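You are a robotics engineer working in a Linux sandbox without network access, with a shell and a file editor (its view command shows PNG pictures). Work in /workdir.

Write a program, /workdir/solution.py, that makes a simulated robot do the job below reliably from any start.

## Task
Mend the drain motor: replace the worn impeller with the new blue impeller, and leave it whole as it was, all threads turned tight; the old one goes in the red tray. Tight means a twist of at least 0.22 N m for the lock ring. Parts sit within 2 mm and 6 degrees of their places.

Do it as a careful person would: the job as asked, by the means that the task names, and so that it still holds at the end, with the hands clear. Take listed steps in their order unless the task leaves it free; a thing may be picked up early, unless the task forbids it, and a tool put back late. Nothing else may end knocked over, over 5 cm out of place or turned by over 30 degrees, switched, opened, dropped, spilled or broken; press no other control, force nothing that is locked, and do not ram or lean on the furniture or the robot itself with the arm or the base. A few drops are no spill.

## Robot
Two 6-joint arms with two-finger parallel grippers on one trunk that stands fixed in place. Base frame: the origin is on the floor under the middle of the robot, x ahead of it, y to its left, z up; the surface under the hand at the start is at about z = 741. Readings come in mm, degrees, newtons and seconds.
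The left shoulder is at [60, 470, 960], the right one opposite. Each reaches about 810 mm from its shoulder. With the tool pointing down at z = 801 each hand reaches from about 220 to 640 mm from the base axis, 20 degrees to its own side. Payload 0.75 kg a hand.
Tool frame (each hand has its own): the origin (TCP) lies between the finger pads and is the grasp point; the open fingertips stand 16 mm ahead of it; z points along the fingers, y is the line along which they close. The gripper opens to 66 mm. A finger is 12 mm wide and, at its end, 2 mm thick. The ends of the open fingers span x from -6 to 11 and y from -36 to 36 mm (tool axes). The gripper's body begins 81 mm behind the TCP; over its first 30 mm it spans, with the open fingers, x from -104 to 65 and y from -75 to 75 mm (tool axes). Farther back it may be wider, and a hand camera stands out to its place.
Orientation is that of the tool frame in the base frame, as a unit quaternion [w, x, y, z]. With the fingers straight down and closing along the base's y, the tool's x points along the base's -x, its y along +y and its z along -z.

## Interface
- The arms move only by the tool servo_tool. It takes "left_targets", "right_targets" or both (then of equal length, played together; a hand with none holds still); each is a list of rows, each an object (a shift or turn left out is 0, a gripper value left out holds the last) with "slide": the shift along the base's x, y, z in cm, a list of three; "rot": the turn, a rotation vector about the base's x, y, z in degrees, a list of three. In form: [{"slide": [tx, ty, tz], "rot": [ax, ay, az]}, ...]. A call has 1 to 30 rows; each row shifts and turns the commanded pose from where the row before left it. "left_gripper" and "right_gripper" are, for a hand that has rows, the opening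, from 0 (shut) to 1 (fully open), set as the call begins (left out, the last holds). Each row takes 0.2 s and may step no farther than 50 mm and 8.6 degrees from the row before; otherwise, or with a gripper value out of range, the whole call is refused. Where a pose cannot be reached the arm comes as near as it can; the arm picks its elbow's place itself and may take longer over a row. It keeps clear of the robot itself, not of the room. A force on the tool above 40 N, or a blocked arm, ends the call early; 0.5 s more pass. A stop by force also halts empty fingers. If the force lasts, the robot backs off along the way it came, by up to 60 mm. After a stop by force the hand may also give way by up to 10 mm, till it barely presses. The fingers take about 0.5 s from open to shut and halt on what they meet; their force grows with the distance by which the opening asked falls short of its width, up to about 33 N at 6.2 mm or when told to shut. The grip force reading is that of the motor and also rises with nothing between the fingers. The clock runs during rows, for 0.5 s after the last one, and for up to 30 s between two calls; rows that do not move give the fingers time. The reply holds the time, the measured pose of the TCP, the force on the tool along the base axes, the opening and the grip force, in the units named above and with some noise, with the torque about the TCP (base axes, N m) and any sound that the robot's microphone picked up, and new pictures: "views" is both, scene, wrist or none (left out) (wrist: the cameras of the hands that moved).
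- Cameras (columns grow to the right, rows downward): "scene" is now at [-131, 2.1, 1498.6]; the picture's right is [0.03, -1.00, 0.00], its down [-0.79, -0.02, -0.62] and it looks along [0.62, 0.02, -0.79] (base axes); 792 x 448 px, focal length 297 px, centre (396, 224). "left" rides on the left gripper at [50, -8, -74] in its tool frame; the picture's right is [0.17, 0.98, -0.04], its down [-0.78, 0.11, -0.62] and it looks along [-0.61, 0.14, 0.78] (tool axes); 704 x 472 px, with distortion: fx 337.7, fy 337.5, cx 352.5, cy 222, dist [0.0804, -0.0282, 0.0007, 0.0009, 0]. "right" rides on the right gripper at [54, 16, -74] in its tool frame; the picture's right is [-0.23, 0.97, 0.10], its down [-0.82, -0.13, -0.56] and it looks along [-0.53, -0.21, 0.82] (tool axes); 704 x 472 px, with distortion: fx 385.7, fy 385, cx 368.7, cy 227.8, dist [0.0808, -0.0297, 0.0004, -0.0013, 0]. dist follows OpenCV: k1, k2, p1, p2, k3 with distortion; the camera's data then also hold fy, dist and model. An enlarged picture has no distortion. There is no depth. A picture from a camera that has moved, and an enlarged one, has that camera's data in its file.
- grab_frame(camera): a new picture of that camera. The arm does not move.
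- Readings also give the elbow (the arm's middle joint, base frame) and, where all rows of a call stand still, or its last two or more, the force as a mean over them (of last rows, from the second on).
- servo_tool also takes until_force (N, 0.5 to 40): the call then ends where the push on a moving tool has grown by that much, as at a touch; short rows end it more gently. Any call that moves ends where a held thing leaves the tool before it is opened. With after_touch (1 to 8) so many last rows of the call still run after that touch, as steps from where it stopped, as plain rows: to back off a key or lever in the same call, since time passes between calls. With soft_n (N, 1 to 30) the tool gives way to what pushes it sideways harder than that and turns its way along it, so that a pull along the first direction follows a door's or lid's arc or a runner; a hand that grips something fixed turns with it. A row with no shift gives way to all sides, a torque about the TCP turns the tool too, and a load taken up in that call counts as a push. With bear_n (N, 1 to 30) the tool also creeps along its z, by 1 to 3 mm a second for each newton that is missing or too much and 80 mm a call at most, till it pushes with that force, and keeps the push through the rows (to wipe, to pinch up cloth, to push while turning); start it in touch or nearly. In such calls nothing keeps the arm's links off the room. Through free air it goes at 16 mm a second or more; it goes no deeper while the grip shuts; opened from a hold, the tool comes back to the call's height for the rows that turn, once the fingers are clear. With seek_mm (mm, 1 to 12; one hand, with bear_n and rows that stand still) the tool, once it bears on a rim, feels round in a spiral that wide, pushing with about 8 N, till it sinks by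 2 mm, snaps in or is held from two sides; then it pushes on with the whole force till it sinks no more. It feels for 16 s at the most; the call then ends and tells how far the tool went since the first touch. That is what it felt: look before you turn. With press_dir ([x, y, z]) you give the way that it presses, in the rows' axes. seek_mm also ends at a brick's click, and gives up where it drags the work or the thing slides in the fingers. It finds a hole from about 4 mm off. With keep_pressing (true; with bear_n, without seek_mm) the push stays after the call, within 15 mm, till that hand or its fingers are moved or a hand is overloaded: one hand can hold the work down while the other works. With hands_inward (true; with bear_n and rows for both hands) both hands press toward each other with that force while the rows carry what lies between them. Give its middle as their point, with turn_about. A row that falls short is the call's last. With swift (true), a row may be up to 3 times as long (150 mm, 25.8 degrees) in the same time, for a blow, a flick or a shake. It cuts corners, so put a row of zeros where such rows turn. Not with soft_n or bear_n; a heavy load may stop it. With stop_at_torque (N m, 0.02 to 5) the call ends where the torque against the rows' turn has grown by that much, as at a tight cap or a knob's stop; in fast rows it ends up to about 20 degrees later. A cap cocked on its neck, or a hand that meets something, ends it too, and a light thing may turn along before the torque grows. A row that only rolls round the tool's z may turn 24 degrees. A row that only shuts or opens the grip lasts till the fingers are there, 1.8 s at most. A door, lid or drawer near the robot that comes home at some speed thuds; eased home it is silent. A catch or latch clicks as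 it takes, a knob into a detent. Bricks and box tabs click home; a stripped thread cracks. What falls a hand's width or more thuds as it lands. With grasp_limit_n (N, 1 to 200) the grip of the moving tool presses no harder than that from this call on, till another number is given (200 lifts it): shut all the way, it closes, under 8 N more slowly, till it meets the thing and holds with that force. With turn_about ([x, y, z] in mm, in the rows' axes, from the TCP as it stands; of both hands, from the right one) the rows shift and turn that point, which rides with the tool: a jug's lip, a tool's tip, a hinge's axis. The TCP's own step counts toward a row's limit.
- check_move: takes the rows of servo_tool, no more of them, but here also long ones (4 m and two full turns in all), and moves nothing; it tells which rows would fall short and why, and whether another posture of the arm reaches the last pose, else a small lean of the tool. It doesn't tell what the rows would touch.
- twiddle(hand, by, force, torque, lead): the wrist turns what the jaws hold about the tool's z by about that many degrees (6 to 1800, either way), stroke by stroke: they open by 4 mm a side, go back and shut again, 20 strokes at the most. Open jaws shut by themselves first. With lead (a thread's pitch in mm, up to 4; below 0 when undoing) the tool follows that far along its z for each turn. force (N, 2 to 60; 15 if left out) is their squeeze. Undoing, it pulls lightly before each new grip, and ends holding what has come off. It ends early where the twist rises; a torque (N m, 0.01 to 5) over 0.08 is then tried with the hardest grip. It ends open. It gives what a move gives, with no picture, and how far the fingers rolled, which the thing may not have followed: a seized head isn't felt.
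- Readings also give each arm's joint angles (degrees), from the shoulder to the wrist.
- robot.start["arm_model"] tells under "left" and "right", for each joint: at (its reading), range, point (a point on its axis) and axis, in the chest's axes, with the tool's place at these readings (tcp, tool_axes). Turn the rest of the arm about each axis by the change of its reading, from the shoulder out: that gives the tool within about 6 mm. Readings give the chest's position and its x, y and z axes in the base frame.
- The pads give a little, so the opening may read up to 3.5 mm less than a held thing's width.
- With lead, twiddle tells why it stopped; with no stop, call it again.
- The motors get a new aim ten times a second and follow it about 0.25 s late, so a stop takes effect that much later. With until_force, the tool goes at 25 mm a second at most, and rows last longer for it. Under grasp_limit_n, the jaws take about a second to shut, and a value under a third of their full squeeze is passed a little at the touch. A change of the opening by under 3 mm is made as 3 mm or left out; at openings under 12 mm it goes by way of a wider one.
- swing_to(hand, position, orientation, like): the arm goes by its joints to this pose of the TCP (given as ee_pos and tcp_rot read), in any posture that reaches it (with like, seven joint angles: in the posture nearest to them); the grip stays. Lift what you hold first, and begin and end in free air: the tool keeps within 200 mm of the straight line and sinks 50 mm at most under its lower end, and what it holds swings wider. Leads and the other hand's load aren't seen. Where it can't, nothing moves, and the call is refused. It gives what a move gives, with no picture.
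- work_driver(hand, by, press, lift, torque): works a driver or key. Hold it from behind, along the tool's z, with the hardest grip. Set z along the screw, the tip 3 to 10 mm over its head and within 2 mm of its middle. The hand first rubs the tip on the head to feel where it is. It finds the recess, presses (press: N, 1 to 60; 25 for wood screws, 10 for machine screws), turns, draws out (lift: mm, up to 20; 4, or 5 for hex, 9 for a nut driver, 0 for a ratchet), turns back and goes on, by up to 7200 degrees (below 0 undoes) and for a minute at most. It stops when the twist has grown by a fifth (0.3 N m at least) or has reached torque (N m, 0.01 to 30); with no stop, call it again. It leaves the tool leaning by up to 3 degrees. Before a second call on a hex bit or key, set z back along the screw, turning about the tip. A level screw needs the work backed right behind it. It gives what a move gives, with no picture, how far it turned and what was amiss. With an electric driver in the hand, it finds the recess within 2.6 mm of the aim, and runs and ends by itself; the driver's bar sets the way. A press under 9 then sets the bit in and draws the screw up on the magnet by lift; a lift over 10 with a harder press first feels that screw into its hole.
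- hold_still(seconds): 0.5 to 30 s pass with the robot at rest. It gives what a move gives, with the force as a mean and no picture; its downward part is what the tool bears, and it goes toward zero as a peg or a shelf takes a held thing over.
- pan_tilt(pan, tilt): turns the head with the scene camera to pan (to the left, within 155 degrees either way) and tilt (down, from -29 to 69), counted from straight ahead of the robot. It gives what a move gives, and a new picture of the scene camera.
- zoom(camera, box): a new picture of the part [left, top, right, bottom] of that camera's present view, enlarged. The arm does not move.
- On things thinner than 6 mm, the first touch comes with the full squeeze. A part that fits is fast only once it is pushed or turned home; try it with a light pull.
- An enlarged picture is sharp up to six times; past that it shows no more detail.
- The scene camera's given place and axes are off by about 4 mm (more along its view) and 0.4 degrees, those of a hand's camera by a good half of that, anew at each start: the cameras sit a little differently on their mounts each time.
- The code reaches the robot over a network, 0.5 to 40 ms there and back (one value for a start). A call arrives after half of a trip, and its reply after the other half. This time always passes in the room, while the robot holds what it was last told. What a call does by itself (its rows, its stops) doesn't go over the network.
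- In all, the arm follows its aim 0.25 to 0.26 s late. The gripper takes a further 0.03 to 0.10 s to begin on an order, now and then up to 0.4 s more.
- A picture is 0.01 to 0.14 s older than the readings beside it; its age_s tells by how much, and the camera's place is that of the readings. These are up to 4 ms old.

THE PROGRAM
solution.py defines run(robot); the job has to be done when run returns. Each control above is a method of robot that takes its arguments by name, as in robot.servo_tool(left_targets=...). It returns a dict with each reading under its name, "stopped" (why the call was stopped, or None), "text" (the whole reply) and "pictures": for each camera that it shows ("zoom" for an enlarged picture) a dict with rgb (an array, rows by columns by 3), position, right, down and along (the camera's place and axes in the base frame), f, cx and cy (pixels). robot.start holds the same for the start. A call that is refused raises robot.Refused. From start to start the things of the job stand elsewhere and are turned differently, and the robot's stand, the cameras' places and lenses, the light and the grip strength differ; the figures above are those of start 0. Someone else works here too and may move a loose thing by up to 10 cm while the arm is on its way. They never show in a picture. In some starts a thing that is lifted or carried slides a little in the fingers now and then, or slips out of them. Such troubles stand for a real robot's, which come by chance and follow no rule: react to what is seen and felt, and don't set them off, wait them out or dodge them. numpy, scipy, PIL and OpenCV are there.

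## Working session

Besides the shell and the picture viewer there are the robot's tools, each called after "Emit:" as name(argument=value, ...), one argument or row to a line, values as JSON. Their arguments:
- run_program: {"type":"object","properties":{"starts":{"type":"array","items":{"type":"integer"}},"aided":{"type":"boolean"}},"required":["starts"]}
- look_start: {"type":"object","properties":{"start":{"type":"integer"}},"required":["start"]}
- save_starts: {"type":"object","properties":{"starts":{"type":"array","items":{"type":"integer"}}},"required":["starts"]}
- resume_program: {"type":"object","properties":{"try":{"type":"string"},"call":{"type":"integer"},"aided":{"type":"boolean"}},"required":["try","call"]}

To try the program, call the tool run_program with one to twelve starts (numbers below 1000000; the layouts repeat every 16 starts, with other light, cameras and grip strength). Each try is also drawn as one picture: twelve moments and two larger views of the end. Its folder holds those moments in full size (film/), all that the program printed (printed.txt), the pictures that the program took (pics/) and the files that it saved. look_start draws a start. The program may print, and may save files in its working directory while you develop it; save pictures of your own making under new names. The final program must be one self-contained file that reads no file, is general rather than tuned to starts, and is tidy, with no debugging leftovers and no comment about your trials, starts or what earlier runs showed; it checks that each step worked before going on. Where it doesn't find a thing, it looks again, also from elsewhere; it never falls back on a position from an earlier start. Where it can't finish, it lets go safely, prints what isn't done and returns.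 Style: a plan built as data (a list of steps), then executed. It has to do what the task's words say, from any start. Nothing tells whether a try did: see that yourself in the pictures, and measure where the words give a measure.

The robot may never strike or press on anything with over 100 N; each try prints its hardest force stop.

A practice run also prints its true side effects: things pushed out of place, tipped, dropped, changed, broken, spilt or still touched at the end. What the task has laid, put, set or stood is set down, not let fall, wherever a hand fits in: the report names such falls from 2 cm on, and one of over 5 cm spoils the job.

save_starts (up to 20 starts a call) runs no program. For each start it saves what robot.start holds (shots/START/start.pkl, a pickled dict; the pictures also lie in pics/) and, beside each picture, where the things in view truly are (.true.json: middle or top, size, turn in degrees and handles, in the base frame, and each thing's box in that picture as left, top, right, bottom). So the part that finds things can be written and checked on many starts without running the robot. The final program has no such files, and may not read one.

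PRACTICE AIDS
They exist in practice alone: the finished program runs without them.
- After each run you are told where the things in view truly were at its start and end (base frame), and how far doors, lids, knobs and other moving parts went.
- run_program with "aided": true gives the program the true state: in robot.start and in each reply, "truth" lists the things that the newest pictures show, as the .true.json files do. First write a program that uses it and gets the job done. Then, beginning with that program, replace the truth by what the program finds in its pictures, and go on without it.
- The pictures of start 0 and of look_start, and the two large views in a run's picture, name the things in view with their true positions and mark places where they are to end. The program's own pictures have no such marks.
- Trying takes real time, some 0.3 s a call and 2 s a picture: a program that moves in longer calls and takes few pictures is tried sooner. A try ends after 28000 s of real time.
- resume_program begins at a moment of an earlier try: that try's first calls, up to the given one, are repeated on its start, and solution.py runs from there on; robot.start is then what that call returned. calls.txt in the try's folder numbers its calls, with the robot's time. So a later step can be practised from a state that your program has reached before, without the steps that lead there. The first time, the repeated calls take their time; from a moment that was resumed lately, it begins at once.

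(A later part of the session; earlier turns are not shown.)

View /workdir/pics/f208.png

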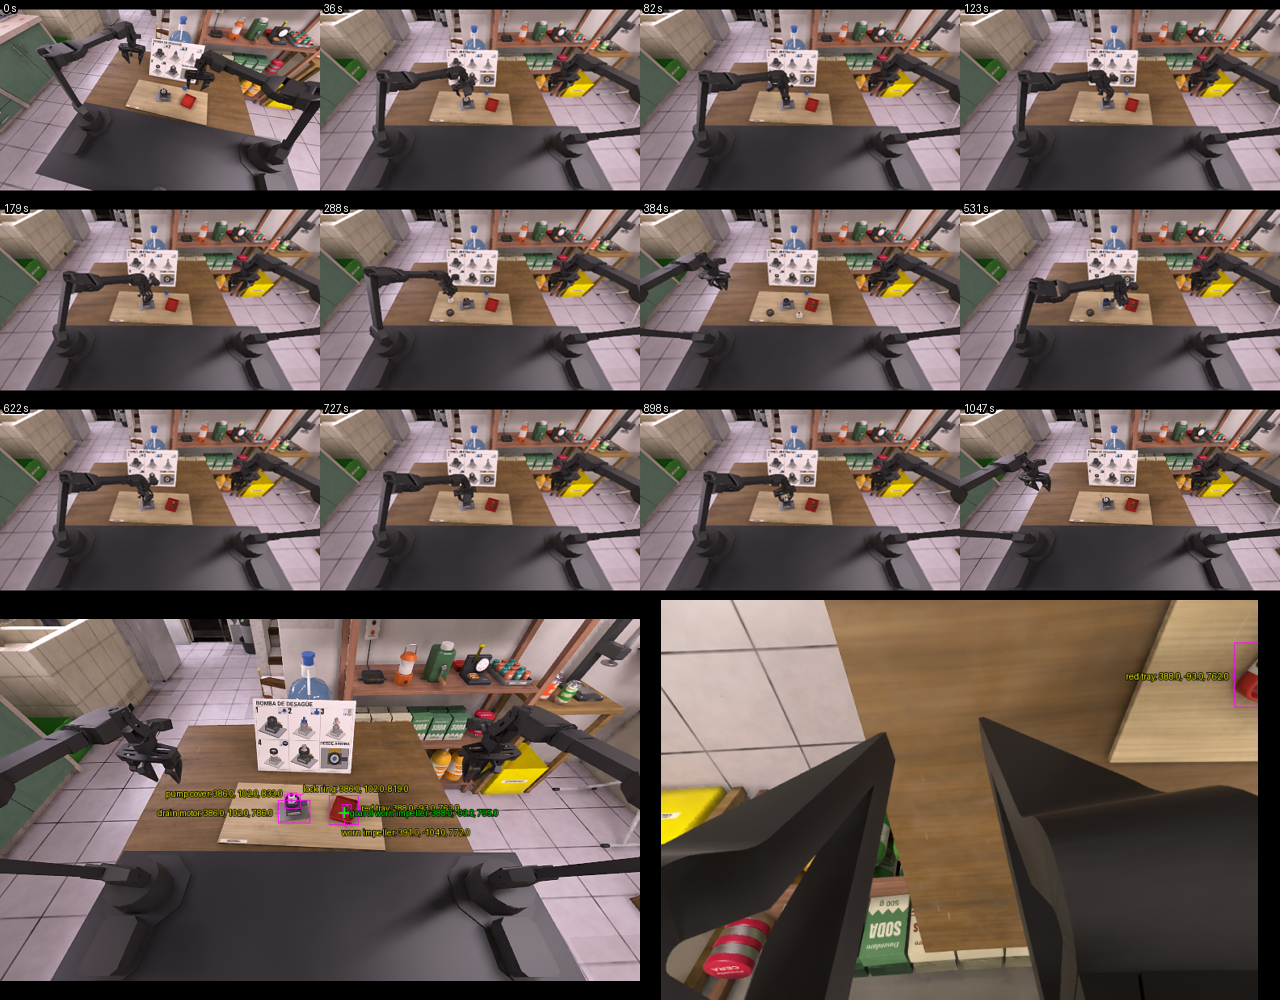

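Emit:
run_program(
  starts=[212,213,214,215,1604,3205,4806,6407,80012,160010,320015,640001],
)

```text
start 212: the program ran to its end; ended at 959 s after 576 calls; force stops 0; side effects: none; picture: runs/055_start212/film.png
truly, at the start (base frame, mm): drain motor middle [397.0, 197.0, 799.0], turned -76.0 degrees; blue impeller middle [576.0, -1.0, 781.0], turned 150.0 degrees; pump cover middle [397.0, 197.0, 845.0], turned -76.0 degrees; lock ring middle [397.0, 197.0, 831.0], turned -76.0 degrees; scrap top [433.0, -13.0, 769.0], turned -174.0 degrees; red tray middle [433.0, -13.0, 776.0], turned -174.0 degrees; drain motor parts board middle [444.0, 189.0, 765.0], turned -86.0 degrees
truly, at the end (base frame, mm): drain motor middle [394.0, 200.0, 799.0], turned -77.0 degrees; blue impeller middle [394.0, 200.0, 830.0], turned 179.0 degrees; pump cover middle [394.0, 201.0, 845.0], turned -80.0 degrees; lock ring middle [394.0, 200.0, 831.0], turned -83.0 degrees; worn impeller middle [432.0, -10.0, 785.0], turned -87.0 degrees; scrap top [433.0, -13.0, 769.0], turned -174.0 degrees; drain motor parts board middle [444.0, 190.0, 765.0], turned -86.0 degrees
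The drain motor is mended.

start 213: the program ran to its end; ended at 1058 s after 613 calls; force stops 0; side effects: none; picture: runs/055_start213/film.png
truly, at the start (base frame, mm): drain motor middle [437.0, 121.0, 782.0], turned -148.0 degrees; blue impeller middle [566.0, -77.0, 763.0], turned -19.0 degrees; pump cover middle [437.0, 121.0, 831.0], turned -148.0 degrees; lock ring middle [437.0, 121.0, 816.0], turned -148.0 degrees; scrap top [401.0, -61.0, 750.0], turned 164.0 degrees; red tray middle [401.0, -61.0, 757.0], turned 164.0 degrees; drain motor parts board middle [472.0, 149.0, 746.0], turned -95.0 degrees; drain motor leaflet middle [767.0, 138.0, 868.0], turned -88.0 degrees
truly, at the end (base frame, mm): drain motor middle [434.0, 124.0, 782.0], turned -146.0 degrees; blue impeller middle [434.0, 123.0, 815.0], turned 19.0 degrees; pump cover middle [434.0, 124.0, 831.0], turned -149.0 degrees; lock ring middle [434.0, 124.0, 816.0], turned -132.0 degrees; worn impeller middle [406.0, -57.0, 767.0], turned -162.0 degrees; scrap top [401.0, -60.0, 750.0], turned 164.0 degrees; drain motor parts board middle [472.0, 150.0, 746.0], turned -95.0 degrees
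truly, parts that move: brown carton left bottom flap turns from 90 (shut) to 0 (open) degrees: 0 at the start, 0 to 0 on the way, 0 at the end
The drain motor is mended.

start 214: the program ran to its end; ended at 1043 s after 625 calls; force stops 0; side effects: none; picture: runs/055_start214/film.png
truly, at the start (base frame, mm): drain motor middle [419.0, 71.0, 788.0], turned -95.0 degrees; blue impeller middle [504.0, -54.0, 770.0], turned 156.0 degrees; pump cover middle [419.0, 71.0, 835.0], turned -95.0 degrees; lock ring middle [419.0, 71.0, 821.0], turned -95.0 degrees; scrap top [411.0, -136.0, 757.0], turned 121.0 degrees; red tray middle [411.0, -136.0, 764.0], turned 121.0 degrees; drain motor parts board middle [359.0, 65.0, 753.0], turned -84.0 degrees; drain motor leaflet middle [685.0, -42.0, 875.0], turned -83.0 degrees
truly, at the end (base frame, mm): drain motor middle [416.0, 73.0, 788.0], turned -97.0 degrees; blue impeller middle [416.0, 72.0, 820.0], turned -173.0 degrees; pump cover middle [416.0, 72.0, 835.0], turned -98.0 degrees; lock ring middle [416.0, 73.0, 821.0], turned 62.0 degrees; worn impeller middle [412.0, -136.0, 774.0], turned -109.0 degrees; scrap top [411.0, -136.0, 757.0], turned 121.0 degrees; red tray middle [411.0, -136.0, 764.0], turned 121.0 degrees
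The drain motor is mended.

start 215: the program ran to its end; ended at 999 s after 594 calls; force stops 0; side effects: none; picture: runs/055_start215/film.png
truly, at the start (base frame, mm): drain motor middle [408.0, 80.0, 788.0], turned -73.0 degrees; blue impeller middle [558.0, 50.0, 766.0], turned -22.0 degrees; pump cover middle [408.0, 80.0, 835.0], turned -73.0 degrees; lock ring middle [408.0, 80.0, 821.0], turned -73.0 degrees; scrap top [366.0, -63.0, 758.0], turned -10.0 degrees; red tray middle [366.0, -63.0, 765.0], turned -10.0 degrees; drain motor parts board middle [412.0, 116.0, 753.0], turned -99.0 degrees
truly, at the end (base frame, mm): drain motor middle [407.0, 81.0, 788.0], turned -75.0 degrees; blue impeller middle [407.0, 81.0, 820.0], turned -32.0 degrees; pump cover middle [407.0, 80.0, 835.0], turned -69.0 degrees; lock ring middle [407.0, 81.0, 821.0], turned 117.0 degrees; worn impeller middle [361.0, -63.0, 774.0], turned -88.0 degrees; scrap top [366.0, -63.0, 758.0], turned -10.0 degrees; drain motor parts board middle [412.0, 116.0, 753.0], turned -99.0 degrees
The drain motor is mended.

start 1604: the program ran to its end; ended at 916 s after 547 calls; force stops 0; side effects: none; picture: runs/055_start1604/film.png
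truly, at the start (base frame, mm): drain motor middle [397.0, 197.0, 799.0], turned -76.0 degrees; blue impeller middle [576.0, -1.0, 781.0], turned 150.0 degrees; pump cover middle [397.0, 197.0, 845.0], turned -76.0 degrees; lock ring middle [397.0, 197.0, 831.0], turned -76.0 degrees; scrap top [433.0, -13.0, 769.0], turned -174.0 degrees; red tray middle [433.0, -13.0, 776.0], turned -174.0 degrees; drain motor parts board middle [444.0, 189.0, 765.0], turned -86.0 degrees
truly, at the end (base frame, mm): drain motor middle [396.0, 196.0, 799.0], turned -78.0 degrees; blue impeller middle [396.0, 196.0, 830.0], turned 151.0 degrees; pump cover middle [396.0, 196.0, 845.0], turned -83.0 degrees; lock ring middle [396.0, 196.0, 831.0], turned -85.0 degrees; worn impeller middle [435.0, -10.0, 785.0], turned -85.0 degrees; scrap top [433.0, -13.0, 769.0], turned -174.0 degrees; drain motor parts board middle [444.0, 189.0, 765.0], turned -86.0 degrees
The drain motor is mended.

start 3205: the program ran to its end; ended at 1055 s after 611 calls; force stops 0; side effects: none; picture: runs/055_start3205/film.png
truly, at the start (base frame, mm): drain motor middle [437.0, 121.0, 782.0], turned -148.0 degrees; blue impeller middle [566.0, -77.0, 763.0], turned -19.0 degrees; pump cover middle [437.0, 121.0, 831.0], turned -148.0 degrees; lock ring middle [437.0, 121.0, 816.0], turned -148.0 degrees; scrap top [401.0, -61.0, 750.0], turned 164.0 degrees; red tray middle [401.0, -61.0, 757.0], turned 164.0 degrees; drain motor parts board middle [472.0, 149.0, 746.0], turned -95.0 degrees
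truly, at the end (base frame, mm): drain motor middle [434.0, 122.0, 782.0], turned -147.0 degrees; blue impeller middle [434.0, 121.0, 815.0], turned 15.0 degrees; pump cover middle [434.0, 122.0, 831.0], turned -152.0 degrees; lock ring middle [434.0, 122.0, 816.0], turned -118.0 degrees; worn impeller middle [401.0, -58.0, 767.0], turned -168.0 degrees; scrap top [401.0, -60.0, 750.0], turned 164.0 degrees; drain motor parts board middle [472.0, 150.0, 746.0], turned -95.0 degrees
truly, parts that move: brown carton left bottom flap turns from 90 (shut) to 0 (open) degrees: 0 at the start, 0 to 0 on the way, 0 at the end
The drain motor is mended.

start 4806: the program ran to its end; ended at 1026 s after 607 calls; force stops 0; side effects: none; picture: runs/055_start4806/film.png
truly, at the start (base frame, mm): drain motor middle [419.0, 71.0, 788.0], turned -95.0 degrees; blue impeller middle [504.0, -54.0, 770.0], turned 156.0 degrees; pump cover middle [419.0, 71.0, 835.0], turned -95.0 degrees; lock ring middle [419.0, 71.0, 821.0], turned -95.0 degrees; scrap top [411.0, -136.0, 757.0], turned 121.0 degrees; red tray middle [411.0, -136.0, 764.0], turned 121.0 degrees; drain motor parts board middle [359.0, 65.0, 753.0], turned -84.0 degrees; drain motor leaflet middle [685.0, -42.0, 875.0], turned -83.0 degrees
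truly, at the end (base frame, mm): drain motor middle [411.0, 69.0, 788.0], turned -93.0 degrees; blue impeller middle [411.0, 69.0, 820.0], turned -167.0 degrees; pump cover middle [411.0, 69.0, 835.0], turned -96.0 degrees; lock ring middle [411.0, 69.0, 821.0], turned 59.0 degrees; worn impeller middle [417.0, -131.0, 774.0], turned -110.0 degrees; scrap top [411.0, -136.0, 757.0], turned 121.0 degrees; red tray middle [411.0, -136.0, 764.0], turned 121.0 degrees
The drain motor is mended.

start 6407: the program ran to its end; ended at 976 s after 573 calls; force stops 0; side effects: none; picture: runs/055_start6407/film.png
truly, at the start (base frame, mm): drain motor middle [408.0, 80.0, 788.0], turned -73.0 degrees; blue impeller middle [558.0, 50.0, 766.0], turned -22.0 degrees; pump cover middle [408.0, 80.0, 835.0], turned -73.0 degrees; lock ring middle [408.0, 80.0, 821.0], turned -73.0 degrees; scrap top [366.0, -63.0, 758.0], turned -10.0 degrees; red tray middle [366.0, -63.0, 765.0], turned -10.0 degrees; drain motor parts board middle [412.0, 116.0, 753.0], turned -99.0 degrees; drain motor leaflet middle [724.0, 63.0, 876.0], turned -106.0 degrees
truly, at the end (base frame, mm): drain motor middle [406.0, 81.0, 788.0], turned -75.0 degrees; blue impeller middle [406.0, 80.0, 820.0], turned -30.0 degrees; pump cover middle [405.0, 81.0, 835.0], turned -74.0 degrees; lock ring middle [406.0, 81.0, 821.0], turned 118.0 degrees; worn impeller middle [366.0, -68.0, 774.0], turned -85.0 degrees; scrap top [365.0, -63.0, 758.0], turned -10.0 degrees; drain motor parts board middle [412.0, 116.0, 753.0], turned -99.0 degrees
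The drain motor is mended.

start 80012: the program ran to its end; ended at 1084 s after 645 calls; force stops 0; side effects: none; picture: runs/055_start80012/film.png
truly, at the start (base frame, mm): drain motor middle [425.0, 3.0, 785.0], turned -89.0 degrees; blue impeller middle [500.0, -175.0, 766.0], turned 170.0 degrees; pump cover middle [425.0, 3.0, 834.0], turned -89.0 degrees; lock ring middle [425.0, 3.0, 821.0], turned 158.0 degrees; scrap top [370.0, -128.0, 753.0], turned -32.0 degrees; drain motor parts board middle [384.0, 4.0, 748.0], turned -92.0 degrees; red tray middle [370.0, -128.0, 760.0], turned -32.0 degrees; drain motor leaflet middle [666.0, -31.0, 871.0], turned -95.0 degrees
truly, at the end (base frame, mm): drain motor middle [424.0, 7.0, 785.0], turned -98.0 degrees; blue impeller middle [425.0, 7.0, 818.0], turned -151.0 degrees; pump cover middle [424.0, 7.0, 834.0], turned -97.0 degrees; lock ring middle [424.0, 7.0, 819.0], turned 7.0 degrees; worn impeller middle [365.0, -127.0, 770.0], turned -106.0 degrees; scrap top [369.0, -128.0, 753.0], turned -32.0 degrees; red tray middle [369.0, -128.0, 760.0], turned -32.0 degrees
The drain motor is mended.

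start 160010: the program ran to its end; ended at 398 s after 192 calls; force stops 0; side effects: none; picture: runs/055_start160010/film.png
truly, at the start (base frame, mm): drain motor middle [446.0, 67.0, 785.0], turned -96.0 degrees; blue impeller middle [554.0, -214.0, 766.0], turned 103.0 degrees; pump cover middle [446.0, 67.0, 832.0], turned -96.0 degrees; lock ring middle [446.0, 67.0, 818.0], turned -96.0 degrees; scrap top [385.0, -178.0, 753.0], turned 63.0 degrees; drain motor parts board middle [485.0, -6.0, 749.0], turned -103.0 degrees; red tray middle [385.0, -178.0, 760.0], turned 63.0 degrees
truly, at the end (base frame, mm): drain motor middle [421.0, 18.0, 785.0], turned -69.0 degrees; blue impeller middle [554.0, -214.0, 766.0], turned 103.0 degrees; pump cover middle [421.0, 18.0, 832.0], turned -70.0 degrees; lock ring middle [421.0, 18.0, 824.0], turned 158.0 degrees; worn impeller middle [421.0, 18.0, 817.0], turned -69.0 degrees; scrap top [385.0, -178.0, 753.0], turned 63.0 degrees; red tray middle [385.0, -178.0, 760.0], turned 63.0 degrees
Trouble in 'unscrew the lock ring and set it aside': the left arm stopped in row 24 (left hand): the held thing left the tool; the commanded pose is now the measured one
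Trouble in 'unscrew the lock ring and set it aside': the lock ring is not seen where it should be
Trouble in 'unscrew the lock ring and set it aside': the lock ring is not seen where it should be
Trouble in 'unscrew the lock ring and set it aside': the lock ring is not seen where it should be
Trouble in 'unscrew the lock ring and set it aside': the lock ring is not seen where it should be
Not done: unscrew the lock ring and set it aside; lift off the pump cover and set it aside; lay the worn impeller in the red tray; push the blue impeller onto the shaft; put the pump cover back; put the lock ring back; turn the lock ring tight; leave the motor in its place, with the hands clear

start 320015: the program ran to its end; ended at 1092 s after 633 calls; force stops 0; side effects: none; picture: runs/055_start320015/film.png
truly, at the start (base frame, mm): drain motor middle [453.0, 111.0, 785.0], turned -118.0 degrees; blue impeller middle [617.0, 104.0, 767.0], turned 61.0 degrees; pump cover middle [453.0, 111.0, 833.0], turned -118.0 degrees; lock ring middle [453.0, 111.0, 819.0], turned -118.0 degrees; scrap top [477.0, -61.0, 754.0], turned 8.0 degrees; red tray middle [477.0, -61.0, 761.0], turned 8.0 degrees; drain motor parts board middle [475.0, 135.0, 749.0], turned -81.0 degrees
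truly, at the end (base frame, mm): drain motor middle [450.0, 112.0, 785.0], turned -118.0 degrees; blue impeller middle [450.0, 112.0, 818.0], turned 57.0 degrees; pump cover middle [450.0, 112.0, 833.0], turned -118.0 degrees; lock ring middle [450.0, 112.0, 819.0], turned -98.0 degrees; worn impeller middle [476.0, -69.0, 771.0], turned -133.0 degrees; scrap top [476.0, -60.0, 754.0], turned 8.0 degrees; drain motor parts board middle [475.0, 135.0, 749.0], turned -81.0 degrees
The drain motor is mended.

start 640001: the program ran to its end; ended at 1117 s after 668 calls; force stops 0; side effects: none; picture: runs/055_start640001/film.png
truly, at the start (base frame, mm): drain motor middle [389.0, 30.0, 798.0], turned -96.0 degrees; blue impeller middle [538.0, -71.0, 780.0], turned -11.0 degrees; pump cover middle [389.0, 30.0, 845.0], turned -96.0 degrees; lock ring middle [389.0, 30.0, 831.0], turned -96.0 degrees; worn impeller middle [389.0, 30.0, 829.0], turned -96.0 degrees; scrap top [378.0, -160.0, 768.0], turned -104.0 degrees; drain motor parts board middle [440.0, 49.0, 763.0], turned -106.0 degrees; red tray middle [378.0, -160.0, 775.0], turned -104.0 degrees; drain motor leaflet middle [744.0, 40.0, 886.0], turned -100.0 degrees
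truly, at the end (base frame, mm): drain motor middle [386.0, 30.0, 798.0], turned -96.0 degrees; blue impeller middle [386.0, 29.0, 829.0], turned 14.0 degrees; pump cover middle [386.0, 29.0, 845.0], turned -100.0 degrees; lock ring middle [386.0, 30.0, 831.0], turned -69.0 degrees; worn impeller middle [383.0, -154.0, 784.0], turned -108.0 degrees; scrap top [378.0, -159.0, 768.0], turned -104.0 degrees; red tray middle [378.0, -159.0, 775.0], turned -104.0 degrees
The drain motor is mended.
```

```bash
cd /workdir && ls runs/055_start160010 && cat runs/055_start160010/printed.txt && ls runs/055_start160010/pics | tail -30 && tail -50 runs/055_start160010/calls.txt | cut -c1-260 && wc -l solution.py && cmp solution.py dev/final_v2.py
```

```text
calls.txt
film
film.png
pics
printed.txt
solution.py
Trouble in 'unscrew the lock ring and set it aside': the left arm stopped in row 24 (left hand): the held thing left the tool; the commanded pose is now the measured one
Trouble in 'unscrew the lock ring and set it aside': the lock ring is not seen where it should be
Trouble in 'unscrew the lock ring and set it aside': the lock ring is not seen where it should be
Trouble in 'unscrew the lock ring and set it aside': the lock ring is not seen where it should be
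Trouble in 'unscrew the lock ring and set it aside': the lock ring is not seen where it should be
Not done: unscrew the lock ring and set it aside; lift off the pump cover and set it aside; lay the worn impeller in the red tray; push the blue impeller onto the shaft; put the pump cover back; put the lock ring back; turn the lock ring tight; leave the motor in its place, with the hands clear
165_scene.json
165_scene.png
166_zoom.json
166_zoom.png
170_left.json
170_left.png
172_left.json
172_left.png
182_scene.json
182_scene.png
183_zoom.json
183_zoom.png
187_left.json
187_left.png
189_left.json
189_left.png
199_scene.json
199_scene.png
200_zoom.json
200_zoom.png
205_left.json
205_left.png
207_left.json
207_left.png
217_scene.json
217_scene.png
218_zoom.json
218_zoom.png
223_left.json
223_left.png
143 312.8 s servo_tool
144 313.9 s servo_tool
145 315.2 s servo_tool
146 317.4 s servo_tool
147 318.1 s swing_to
148 322.0 s servo_tool
149 325.9 s servo_tool
150 326.9 s pan_tilt
151 327.0 s zoom
152 327.8 s swing_to
153 331.7 s servo_tool
154 332.8 s servo_tool
155 332.8 s grab_frame
156 338.9 s servo_tool
157 338.9 s grab_frame
158 340.2 s servo_tool
159 341.5 s servo_tool
160 342.6 s servo_tool
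161 343.9 s servo_tool
162 346.1 s servo_tool
163 346.8 s swing_to
164 350.7 s servo_tool
165 354.6 s servo_tool
166 355.6 s pan_tilt
167 355.6 s zoom
168 356.5 s swing_to
169 360.4 s servo_tool
170 361.5 s servo_tool
171 362.6 s servo_tool
172 362.6 s grab_frame
173 368.6 s servo_tool
174 368.7 s grab_frame
175 370.0 s servo_tool
176 371.3 s servo_tool
177 372.4 s servo_tool
178 373.7 s servo_tool
179 375.8 s servo_tool
180 376.6 s swing_to
181 380.5 s servo_tool
182 384.4 s servo_tool
183 385.4 s pan_tilt
184 385.4 s zoom
185 386.3 s swing_to
186 390.2 s servo_tool
187 391.3 s servo_tool
188 392.4 s servo_tool
189 392.4 s grab_frame
190 393.6 s servo_tool
191 394.3 s swing_to
192 397.7 s servo_tool
1393 solution.py
```

```bash
cd /workdir && cat src/e_job.py | head -520
```

```text
# ----------------------------------------------------------------- the job

PAD = np.array([2.0, 0.0, 8.0])  # the middle of the finger pads in the tool frame
TIP = np.array([4.0, 0.0, 18.2])  # and their ends
BODY = [(x, y, z) for x in (-104, -50, 10, 65) for y in (-75, -25, 25, 75) for z in (-81, -130)]  # of the gripper
SEEN = 0.3                       # the share of a model's edges that must agree,
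SURE = 0.42                      # and the share that leaves no doubt
RING_DOWN = 62.0                 # height of the lock ring when it is screwed down
PITCH = 2.0                      # of its thread
TIGHT = 0.28                     # N m: the twist asked for, with a margin for the reading's noise
STROKE = 288                     # how far the wrist turns it in one grip
ATTEMPTS = 5


@dataclass(eq=False)
class Part:
    """A part of the pump, with nominal sizes."""
    name: str
    looks: list         # its edge models where it stands,
    fallen: list        # and where it has fallen over
    tone: tuple         # how it stands out against the bench, if in one way only
    under: Round        # the motor as it looks without this part
    radius: float
    hold: float         # height above its underside at which it is gripped
    width: float        # its width there
    clear: float        # height of its underside above the board where it clears the motor,
    entry: float        # where it starts to engage,
    seat: float         # and where it comes to rest
    peeks: tuple        # how far out and up from there to hold it, for the camera to see the motor
    fitted: bool = True
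    pose: Pose = None
    approach: tuple = ()  # the lean and roll of the hand that takes it where it has fallen over


def leaning(point, way, lean, roll=0.0):
    """The tool with its pads at a point and its wrist leaning toward a heading."""
    return Pose(point, turn(UP * way) @ turn([0, lean, 0]) @ turn(UP * roll) @ TOOL_DOWN) @ Pose(-PAD)


class Job:
    def __init__(self, robot):
        self.robot = robot
        self.arms = [Arm(robot, side) for side in ("left", "right")]
        self.arm = None     # the arm that works on the motor
        self.level, self.scale = BENCH, 1.0
        self.scene_error = np.zeros(3)
        self.twists = [0.1] * 5     # as read while the ring is run down: mostly the wrist's own friction
        self.first_view = self.map = self.bare = self.board = self.tray = self.motor = self.motor_home = None
        self.ring = Part("lock ring", LOOSE_RING, [], DARK, COVERED_MOTOR, radius=29.2, hold=11.5, width=56.2,
                         clear=106, entry=74.5, seat=67.5, peeks=((-72, 6), (0, -21)))
        self.cover = Part("pump cover", [COVER], [FALLEN_COVER], WHITE, OPEN_MOTOR, radius=24.3, hold=31, width=22.6,
                          clear=86, entry=70.5, seat=64, peeks=((25, 30),))
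        self.worn = Part("worn impeller", WORN_IMPELLER, FALLEN_WORN_IMPELLER, (), BARE_MOTOR, radius=18.5,
                         hold=26, width=12, clear=72, entry=71.5, seat=52, peeks=((22, 14),))
        self.new = replace(self.worn, name="blue impeller", looks=[NEW_IMPELLER], fallen=[FALLEN_NEW_IMPELLER],
                           tone=BLUE, fitted=False)
        self.parts = self.ring, self.cover, self.worn, self.new

    # Moving about

    def over_motor(self, height):
        return self.motor + UP * height * self.scale

    def on_motor(self, point):
        return length((point - self.motor)[:2]) < 15

    def arm_for(self, places, lean):
        """The working arm if it gets to all the places with at most that lean, else the arm that leans less."""
        leans = {arm: arm.tilt_to_reach(places + UP * 105).max() for arm in self.arms}
        return self.arm if leans[self.arm] <= max(lean, min(leans.values()) + 6) else min(leans, key=leans.get)

    def has_room(self, arm, tool):
        """Whether the arm manages a pose, with the gripper's body above all that stands on and around the board."""
        body = tool.place(BODY)
        bare = sample(self.bare, (body - self.map.grid[0, 0])[:, 1::-1] / Survey.CELL, 0)
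        behind = body[:, 0] - np.percentile(self.map.grid[self.board][:, 0], 98)
        heights = [np.where(bare, 12, 45), 92 * (length((body - self.motor)[:, :2]) < 75), 1.2 * behind,
                   90 * (body[:, 0] < Survey.AREA[0][0])]
        return np.all(body[:, 2] - self.level > heights) and arm.manages(tool)

    def rise(self, arm, height):
        if arm.tool.at[2] < height - 5:
            arm.move(arm.tool.shifted(UP * (height - arm.tool.at[2])), speed=15)

    def travel(self, arm, goal, **options):
        """Go up, across and down to a pose, with the other arm out of the way."""
        self.stand_aside(self.arms[arm is self.arms[0]])
        way = np.linspace(arm.tool.at, goal.at, 30)[:, :2]
        swings = angle(arm.tool.axis, goal.axis) > 25
        if swings or length(way[-1] - way[0]) > 45:
            past_motor = swings or length(way - self.motor[:2]).min() < 110
            top = max(goal.at[2], self.level + (150 * self.scale if past_motor else 105))
            self.rise(arm, top)
            arm.anchor()
            arm.move(goal.shifted(UP * (top - goal.at[2])))
        self.rise(arm, goal.at[2])
        arm.move(goal, speed=15, **options)

    def stand_aside(self, arm):
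        aside = np.array([330, 0.94 * arm.shoulder[1], BENCH + 250])
        if length(aside - arm.tool.at) > 30:
            self.rise(arm, self.level + 150)
            arm.anchor()
            arm.move(arm.stance(aside), speed=40)

    # Looking

    def survey(self):
        """Map the bench with the scene camera."""
        for arm in self.arms:
            self.stand_aside(arm)
        for pan, tilt in ((0, 52), (12, 58), (-12, 46)):
            scene = View(self.robot.pan_tilt(pan=pan, tilt=tilt)["pictures"]["scene"])
            corners = scene.project([[x, y, self.level] for x in Survey.AREA[0] for y in Survey.AREA[1]])
            corners = corners.clip(0, scene.clear.shape[::-1])
            box = np.r_[corners.min(0), corners.max(0)].astype(int).tolist()
            view = View(self.robot.zoom(camera="scene", box=box)["pictures"]["zoom"])
            view.camera = view.camera.shifted(-self.scene_error)
            self.map = Survey(view, self.level)
            trays = self.map.trays()
            if trays:
                self.tray, self.first_view = trays[0], self.first_view or view
                self.bare, self.board = self.map.board(self.tray)
                return
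        raise Failed("the red tray is not in sight")

    def see(self, view, looks, guess, name, least=SEEN, **search):
        """The pose of the look that fits best; brown ones are no use on the motor, where they match its bore."""
        looks = [look for look in looks if look.tone != BROWN or not self.on_motor(guess.at)]
        fits = [locate(view, look, guess, self.scale, **search) for look in looks]
        agreement, pose = max(fits, key=lambda fit: fit[0], default=(0, None))
        if agreement < least:
            raise Failed(f"the {name} is not seen where it should be")
        return pose

    def see_motor(self, view, *looks, within=14, least=SEEN):
        """Measure where the motor stands, as the working arm sees it."""
        pose = self.see(view, looks, Pose(self.motor), "motor", least, within=within, height=0.5, tilt=0.1)
        self.motor = np.r_[pose.at[:2], self.level]
        return Pose(self.motor)

    def see_loose(self, view, part, place):
        """Measure a part near a place, whether it stands or has fallen over."""
        with suppress(Failed):
            return self.see(view, part.looks, Pose(place), part.name, SURE, within=35, leans=(25,))
        with suppress(Failed):
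            return self.see(view, part.fallen, Pose(place), part.name, SURE, within=35, tilt=12, leans=(60, 112))
        return self.see(view, part.looks, Pose(place), part.name, within=35, leans=(25,))

    def see_held(self, arm):
        """Measure how the load sits in the fingers; give the picture with the load left out."""
        part = arm.load
        if not self.holds(arm, part):
            raise Failed(f"the {part.name} is not in the fingers")
        view = arm.look()
        part.pose = arm.tool @ arm.held
        if part is not self.worn and abs(arm.slant) < FALLEN:
            part.pose = self.see(view, part.looks, part.pose, part.name, height=3, tilt=12)
            arm.held = arm.tool.inverse() @ part.pose
        if part is not self.ring:
            view.block(view.outline(part.looks[0], part.pose, self.scale)[0])
        log('  held', arm.held.at, turn_of(align(-UP, arm.held.axis)))
        return view

    def holds(self, arm, part):
        return abs(arm.width - part.width * self.scale) < 4

    def motor_places(self):
        return self.map.spots(DARK, 45, 28, ndimage.binary_erosion(self.board, iterations=15))[:3]

    def refind_motor(self):
        """Look for the motor where it was, then wherever the map shows its like; note if its cover is gone."""
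        arm, last = self.arm, self.motor
        for self.motor in [last] + self.motor_places():
            self.travel(arm, arm.stance(self.over_motor(150)), opening=WIDE)
            view = arm.look()
            with suppress(Failed):
                return self.see_motor(view, COVERED_MOTOR, within=35, least=SURE)
            with suppress(Failed):
                self.see_motor(view, OPEN_MOTOR, within=35, least=SURE)
                self.cover.fitted = False
            with suppress(Failed):
                return self.see_motor(view, COVERED_MOTOR, OPEN_MOTOR, BARE_MOTOR, within=35)
        self.motor = last

    def places_of(self, part):
        """Where to look for a loose part: where it was, where new maps show its like, and on the motor."""
        if part.pose:
            yield part.pose.at
        known = [self.motor] + [other.pose.at for other in self.parts if other is not part and other.pose]
        for _ in range(6):
            self.survey()
            off_board = ndimage.distance_transform_edt(~self.board) * Survey.CELL
            spots = self.map.blue_spots(off_board < 45) if part is self.new else []
            spots += self.map.spots(part.tone, 12, 0.9 * part.radius, off_board < 110, self.first_view)
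            spots = [spot for spot in spots if length((known - spot)[:, :2]).min() > 25]
            if not spots:
                break
            known.append(spots[0])
            yield spots[0]
        yield self.over_motor(part.entry - 5)

    def may_be(self, view, part, pose):
        """Whether a fit is not of something else that has a like outline."""
        if part is self.new:
            return view.share(is_blue, pose.place(np.outer(range(5, 30), UP))) > 0.3
        if self.on_motor(pose.at):
            return part is not self.ring or self.cover.fitted
        apart = all(length((pose.at - other.pose.at)[:2]) > 24 for other in (self.ring, self.cover) if other.pose)
        return pose.at[2] < self.level + 55 and (apart or part is not self.worn)

    def find(self, part):
        """Measure a loose part, and give the arm that is then open above it."""
        for place in self.places_of(part):
            arm = self.arm_for([place], lean=28 if part.pose else 15)
            self.travel(arm, arm.stance(place + UP * 90), opening=WIDE)
            with suppress(Failed):
                view = arm.look()
                pose = self.see_loose(view, part, place)
                if self.may_be(view, part, pose):
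                    part.pose = pose
                    self.look_closely(arm, part)
                    return arm
        raise Failed(f"the {part.name} is nowhere to be seen")

    def look_closely(self, arm, part):
        """Measure a part once more, from just above its grasp."""
        part.approach = ()
        if part.fallen and angle(part.pose.axis, UP) > FALLEN:
            self.choose_approach(arm, part)
        self.travel(arm, self.grasp_pose(arm, part).shifted(UP * 27))
        if part.approach:
            with suppress(Failed):
                part.pose = self.see(arm.look(), part.fallen, part.pose, part.name, SURE, within=8, height=4)
        else:
            part.pose = self.see(arm.look(), part.looks, part.pose, part.name, within=8)

    def free_spot(self, radius, cost):
        """The cheapest place on the bare board with that much room."""
        room = ndimage.distance_transform_edt(np.pad(self.bare, 1))[1:-1, 1:-1] * Survey.CELL
        for part in self.parts:
            if part.pose and not part.fitted:
                room = np.minimum(room, length((self.map.grid - part.pose.at)[..., :2]) - part.radius - 15)
        room = np.minimum(room, length(self.map.grid - self.motor) - 80)
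        places, room = self.map.grid[room > 25], room[room > 25]
        if not len(places):
            raise Failed("there is no room on the board")
        return places[np.argmin(cost(places) + 10 * np.maximum(radius - room, 0))]

    def spot_for(self, arm):
        """A place near the motor that this arm reaches, and the working arm from straight above."""
        return self.free_spot(55, lambda places: length(places - self.motor)
                              + 3 * np.abs(length((places - self.arm.shoulder)[:, :2]) - 440).clip(90)
                              + (60 if arm is self.arm else 6) * arm.tilt_to_reach(places + UP * 105))

    # Handling

    def grasp_pose(self, arm, part, roll=0.0):
        point = part.pose.place(UP * part.hold * self.scale)
        if part.approach:
            return leaning(point + 3 * (part.pose.axis + UP), heading(part.pose.axis), *part.approach)
        if part is self.ring:
            roll += (heading(part.pose.axes[:, 0]) - heading(point - arm.shoulder) - roll) % 30 - 15
        tool = arm.stance(point, arm.tilt_to_reach(np.r_[point[:2], self.level + 105]), roll)
        if angle(part.pose.axis, UP) > 10:
            closing = tool.axes[:, 1]
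            square = closing - part.pose.axis * (closing @ part.pose.axis)
            tool = Pose(point, align(closing, square) @ tool.axes)
        return tool @ Pose(-PAD)

    def choose_approach(self, arm, part):
        """Plan to take a fallen part from as near its top as there is room for, or else from straight above."""
        for part.approach in ((36, 0), (30, 0), (24, 0), (35, 180), (18, 0), (28, 180), (10, 0), (0, 0), (0, 180),
                              (-20, 0), (-20, 180), (0, 0)):
            if self.has_room(arm, self.grasp_pose(arm, part)):
                break
        log('  APPROACH', part.approach, round(angle(part.pose.axis, UP)), round(heading(part.pose.axis)), part.pose.place(UP * 18))

    def righting_pose(self, arm, spot):
        """The tool pose that stands a crosswise load up at a spot, or else lays it down handy for a better grasp."""
        point, roll = spot + UP * (arm.load.hold + 6), 180 * (arm.slant < 0)
        ways = heading(spot - arm.shoulder) + np.array(sorted(range(-180, 180, 15), key=lambda way: abs(abs(way) - 85)))
        tools = [leaning(point, way, -lean, roll) for lean in (55, 51, 47, 41, 34, 27, 20) for way in ways
                 if abs(arm.slant) - lean < FALLEN - 3]
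        tools += [leaning(point, way, 0, roll) for way in ways
                  if all(self.has_room(arm, leaning(spot + UP * 10, way + off, 22)) for off in (-25, 0, 25))]
        return next((tool for tool in tools if self.has_room(arm, tool)), arm.stance(point))

    def carry_pose(self, point):
        """The working arm's pose that holds its load upright at a point."""
        tool = self.arm.stance(point, 0)
        axes = align((tool @ self.arm.held).axis, UP) @ tool.axes
        return Pose(point - axes @ self.arm.held.at, axes)

    def close_on(self, arm, part, roll=0.0):
        goal = self.grasp_pose(arm, part, roll)
        for height, tolerance in ((20, 1.2), (0, 0.7), (0, 0.7)):
            arm.move(goal.shifted(UP * height), speed=6, opening=part.width + 16)
            arm.trim(goal.place(PAD), PAD, tolerance)
            if abs(arm.tool.at[2] - goal.at[2]) < 3:
                break
        arm.grip(0)
        if not self.holds(arm, part):
            raise Failed(f"the fingers missed the {part.name}")
        arm.load, arm.held = part, arm.tool.inverse() @ part.pose

    def let_go(self, arm):
        part, arm.load = arm.load, None
        part.pose = arm.tool @ arm.held
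        arm.relax()
        arm.grip(part.width + 16)
        arm.move(arm.tool.shifted(UP * 32), speed=8)

    def pick(self, part):
        """Take a part that lies loose; give the arm that holds it."""
        arm = self.find(part)
        if self.on_motor(part.pose.at):
            return self.take_off(self.arm if part is self.ring else arm, part)
        self.close_on(arm, part)
        arm.move(arm.tool.shifted(UP * 20), speed=5)
        self.see_held(arm)
        return arm

    def hover(self, arm, spot):
        """Hold the load a little above a spot, as nearly upright as the arm can with its wrist bent."""
        crosswise = abs(arm.slant) > FALLEN
        for tilt in np.linspace(0 if crosswise else np.clip(arm.slant, -35, 40), 0, 9):
            tool = arm.reachable(arm.stance(spot + UP * 80, tilt))
            if arm.manages(tool.shifted(UP * -50)):
                break
        if crosswise and arm.load is not self.worn:
            self.travel(arm, arm.stance(spot + UP * 150))
            tool = self.righting_pose(arm, spot)
        placed = tool @ arm.held
        above = spot + UP * (40 + arm.load.radius * length(placed.axis[:2]))
        log('  HOVER slant', round(arm.slant), 'lean', round(angle(tool.axis, -UP)), 'left', round(angle(placed.axis, UP)), arm.joints_for(tool, arm.chain.rest))
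        self.travel(arm, tool.shifted(above - placed.place(UP * 12)))

    def set_down(self, arm):
        arm.move(arm.tool.shifted(UP * -16), speed=6)
        arm.creep(arm.tool.shifted(UP * -36), lag=3.5)
        self.let_go(arm)

    def put_aside(self, arm):
        self.hover(arm, self.spot_for(arm))
        self.set_down(arm)

    def fetch(self, part):
        """Get a part into the working arm's fingers, straight, by way of the board where need be."""
        for _ in range(5):
            arm = self.pick(part)
            if arm is self.arm and angle(arm.held.axis, -UP) < 6:
                return
            self.put_aside(arm)
        raise Failed(f"the {part.name} does not sit straight in the fingers")

    # The lock ring

    def see_ring(self, roll=0.0):
        """Measure the ring on the motor; give how far it stands above its place."""
        arm, ring = self.arm, self.ring
        ring.pose = Pose(np.r_[self.motor[:2], ring.pose.at[2]], turn(UP * heading(ring.pose.axes[:, 0])))
        self.travel(arm, self.grasp_pose(arm, ring, roll).shifted(UP * 32), opening=WIDE)
        view = arm.look()
        self.see_motor(view, COVERED_MOTOR)
        guess = Pose(np.r_[self.motor[:2], ring.pose.at[2]], ring.pose.axes)
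        ring.pose = self.see(view, FITTED_RING, guess, ring.name, least=0.25, within=2, tilt=0.5)
        log('  RING height', round((ring.pose.at[2] - self.level) / self.scale, 1))
        return (ring.pose.at[2] - self.level) / self.scale - RING_DOWN

    def grip_ring(self, roll=0.0):
        height = self.see_ring(roll)
        self.close_on(self.arm, self.ring, roll)
        return height

    def turn_ring(self, start, by, push):
        """Turn the gripped ring along its thread; the push keeps the motor from turning along."""
        pivot = Pose(start.place(PAD))
        screw = Pose(UP * by / 360 * PITCH * self.scale, turn(UP * by))
        self.arm.move(pivot @ screw @ pivot.inverse() @ start, free=False, push=push)
        log('  TW', by, round(self.arm.joints[5], 1), self.arm.twist, self.arm.force)

    def break_loose(self, start):
        for by, push in ((14, 14), (26, 24)):
            self.turn_ring(start, by, push)
            if abs(self.arm.twist) - np.median(self.twists) < TIGHT:
                return
        raise Failed("the lock ring does not come loose")

    def run_down(self, push):
        """Screw the gripped ring on by one stroke, or till it is well tight; give the twist that it has met."""
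        start, turned, end, twist = self.arm.tool, 0, STROKE, 0.0
        while turned < end and twist < 1.25 * TIGHT:
            turned += 6 if turned and twist < 0.25 * TIGHT else 2
            self.turn_ring(start, -turned, push)
            self.twists.append(self.arm.twist)
            twist = self.arm.twist - np.median(self.twists)
            if twist > 0.6 * TIGHT:
                end = min(end, turned + 10)
        log('  TWIST', turned, round(twist, 2), np.median(self.twists))
        return twist

    def unscrew(self):
        """Undo the ring stroke by stroke, till it follows a light pull."""
        arm = self.arm
        for stroke in range(8):
            height = self.grip_ring(-STROKE / 2)
            start = arm.tool
            if stroke == 0 or height < 1:
                self.break_loose(start)
            self.turn_ring(start, STROKE, push=6)
            if height < 5.8 and stroke < 4:
                self.let_go(arm)
            elif self.pull_off(arm):
                return
        raise Failed("the lock ring does not come off")

    def slide_motor(self, to):
        """Shift the whole motor by its ring, with most of its weight taken off the board."""
        arm = self.arm
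        self.grip_ring()
        start, shift = arm.tool, to - self.motor
        for offset in (UP * 10, shift + UP * 10, shift):
            arm.move(start.shifted(offset), speed=4, free=False)
        self.motor = self.motor + (arm.tool.at - start.at) * [1, 1, 0]
        self.let_go(arm)
        self.see_motor(arm.look(), COVERED_MOTOR)
        if not self.on_motor(to):
            raise Failed("the motor has not followed the hand")

    def calibrate(self):
        """Measure the whole motor, and the working arm's errors with it, from several sides."""
        arm, sightings, pose, self.scale = self.arm, [], Pose(self.motor), 1.0
        for height, out, roll, within in ((165, 0, 0, 40), (135, 0, 0, 12), (135, -25, 0, 8), (170, 10, 0, 8),
                                          (135, 0, 110, 10), (135, 0, -110, 10)):
            point = pose.place(UP * 95) + arm.facing(pose.at) @ [out, 0, height - 95]
            self.travel(arm, arm.stance(point, roll=roll), opening=WIDE)
            view = arm.look()
            pose = self.see(view, [WHOLE_MOTOR], pose, "motor", within=within)
            sightings.append((arm.flange, arm.hand(arm.flange).inverse() @ view.camera,
                              view.camera.inverse() @ pose @ Pose(UP * 95)))
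        middle, self.scale = arm.calibrate(sightings)
        self.motor = middle - UP * 95 * self.scale
        self.level = self.motor[2]
        self.ring.pose = Pose(self.over_motor(RING_DOWN), pose.axes)
        log('CAL', self.motor, round(self.scale, 4), 'lean', arm.lean, 'mount', arm.mount.at + arm.fingers)

    def pull_off(self, arm):
        """Draw the load up clear of the motor, or leave it there if the motor comes along; tell which."""
        part, rest = arm.load, arm.tool
        free, clear = (rest.shifted(UP * np.maximum(self.over_motor(height) - rest.place(arm.held.at), least))
                       for height, least in ((part.entry + 2, 6), (part.clear + 14, 16)))
        if arm.creep(free, lag=6 if part is self.ring else 28) and not arm.heavy:
            arm.move(clear, speed=5)
            if not arm.heavy:
                part.fitted = False
                return True
        arm.move(rest, speed=3, free=False)
        self.let_go(arm)
        return False

    def take_off(self, arm, part):
        """Take a part off the motor; give the arm that holds it."""
        if part is self.ring:
            self.unscrew()
        else:
            if part.fitted:
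                self.travel(arm, arm.stance(self.over_motor(part.seat + part.hold + 38)), opening=WIDE)
                view, shape = arm.look(), COVERED_MOTOR if part is self.cover else OPEN_MOTOR
                motor = (self.see_motor(view, shape) if arm is self.arm else
                         self.see(view, [shape], Pose(self.motor), "motor", within=20, height=8, tilt=3))
                part.pose, arm.offset = motor @ Pose(UP * part.seat * self.scale), motor.at - self.motor
            self.close_on(arm, part)
            if not self.pull_off(arm):
                raise Failed(f"the {part.name} does not come off")
        self.see_held(arm)
        return arm

    def engage(self, part):
        """Hold a part over the motor and lower it, again and again till it enters."""
        arm, peeks, facing = self.arm, part.peeks, self.arm.facing(self.motor)
        for offset in ((0, 0), (-0.4, 0), (-1, 0), (0.9, 0), (-0.4, 0.9), (-0.4, -0.9), (-1.8, 0)):
            for out, up in peeks:
                self.travel(arm, self.carry_pose(self.over_motor(part.clear) + facing @ [out, 0, up]))
                self.see_motor(self.see_held(arm), part.under)
                if angle(arm.held.axis, -UP) > 9:
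                    raise Failed(f"the {part.name} has tipped in the fingers")
            peeks, mouth = peeks[-1:], self.over_motor(part.entry) + facing @ [*offset, 0]
            if out:
                arm.move(self.carry_pose(self.over_motor(part.clear + 10)), speed=8)
            arm.move(self.carry_pose(mouth + UP * 5), speed=6)
            arm.trim(mouth, arm.held.at, 0.4)
            arm.creep(self.carry_pose(mouth - UP * 4), lag=4)
            log('  PECK', offset, (arm.tool.place(arm.held.at) - self.over_motor(part.entry)) @ facing)
            if (arm.tool.place(arm.held.at) - mouth)[2] < -2.8:
                return
        raise Failed(f"the {part.name} does not go on")

    def press_impeller(self):
        """Push the impeller down with the shut fingertips; tell whether it is home."""
        arm, top = self.arm, self.over_motor(self.new.seat + 33)
        touch = arm.stance(top, 0) @ Pose(-TIP)
        arm.move(touch.shifted(UP * 26), speed=6)
        arm.grip(0)
        arm.move(touch.shifted(UP * (self.new.pose.at - self.over_motor(self.new.seat) + 6)), speed=6)
        arm.creep(touch.shifted(UP * -5), lag=16)
        log('  PRESS', (arm.tool.place(TIP) - top) @ arm.facing(top), arm.force)
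        height = (arm.tool.place(TIP) - top)[2]
        arm.relax()
        arm.move(touch.shifted(UP * 18), speed=6)
        arm.grip(WIDE)
        self.see_motor(arm.look(), OPEN_MOTOR)
        return -3 < height < 2

    def cover_sits(self):
        self.arm.grip(WIDE)
        view, place = self.arm.look(), self.over_motor(self.cover.seat)
        self.cover.pose = self.see(view, [COVER], Pose(place), self.cover.name)
        log('  SEATED', self.cover.pose.at - place, angle(self.cover.pose.axis, UP).round(1))
        return (self.cover.pose.at - place)[2] < 2.5 and angle(self.cover.pose.axis, UP) < 3
```

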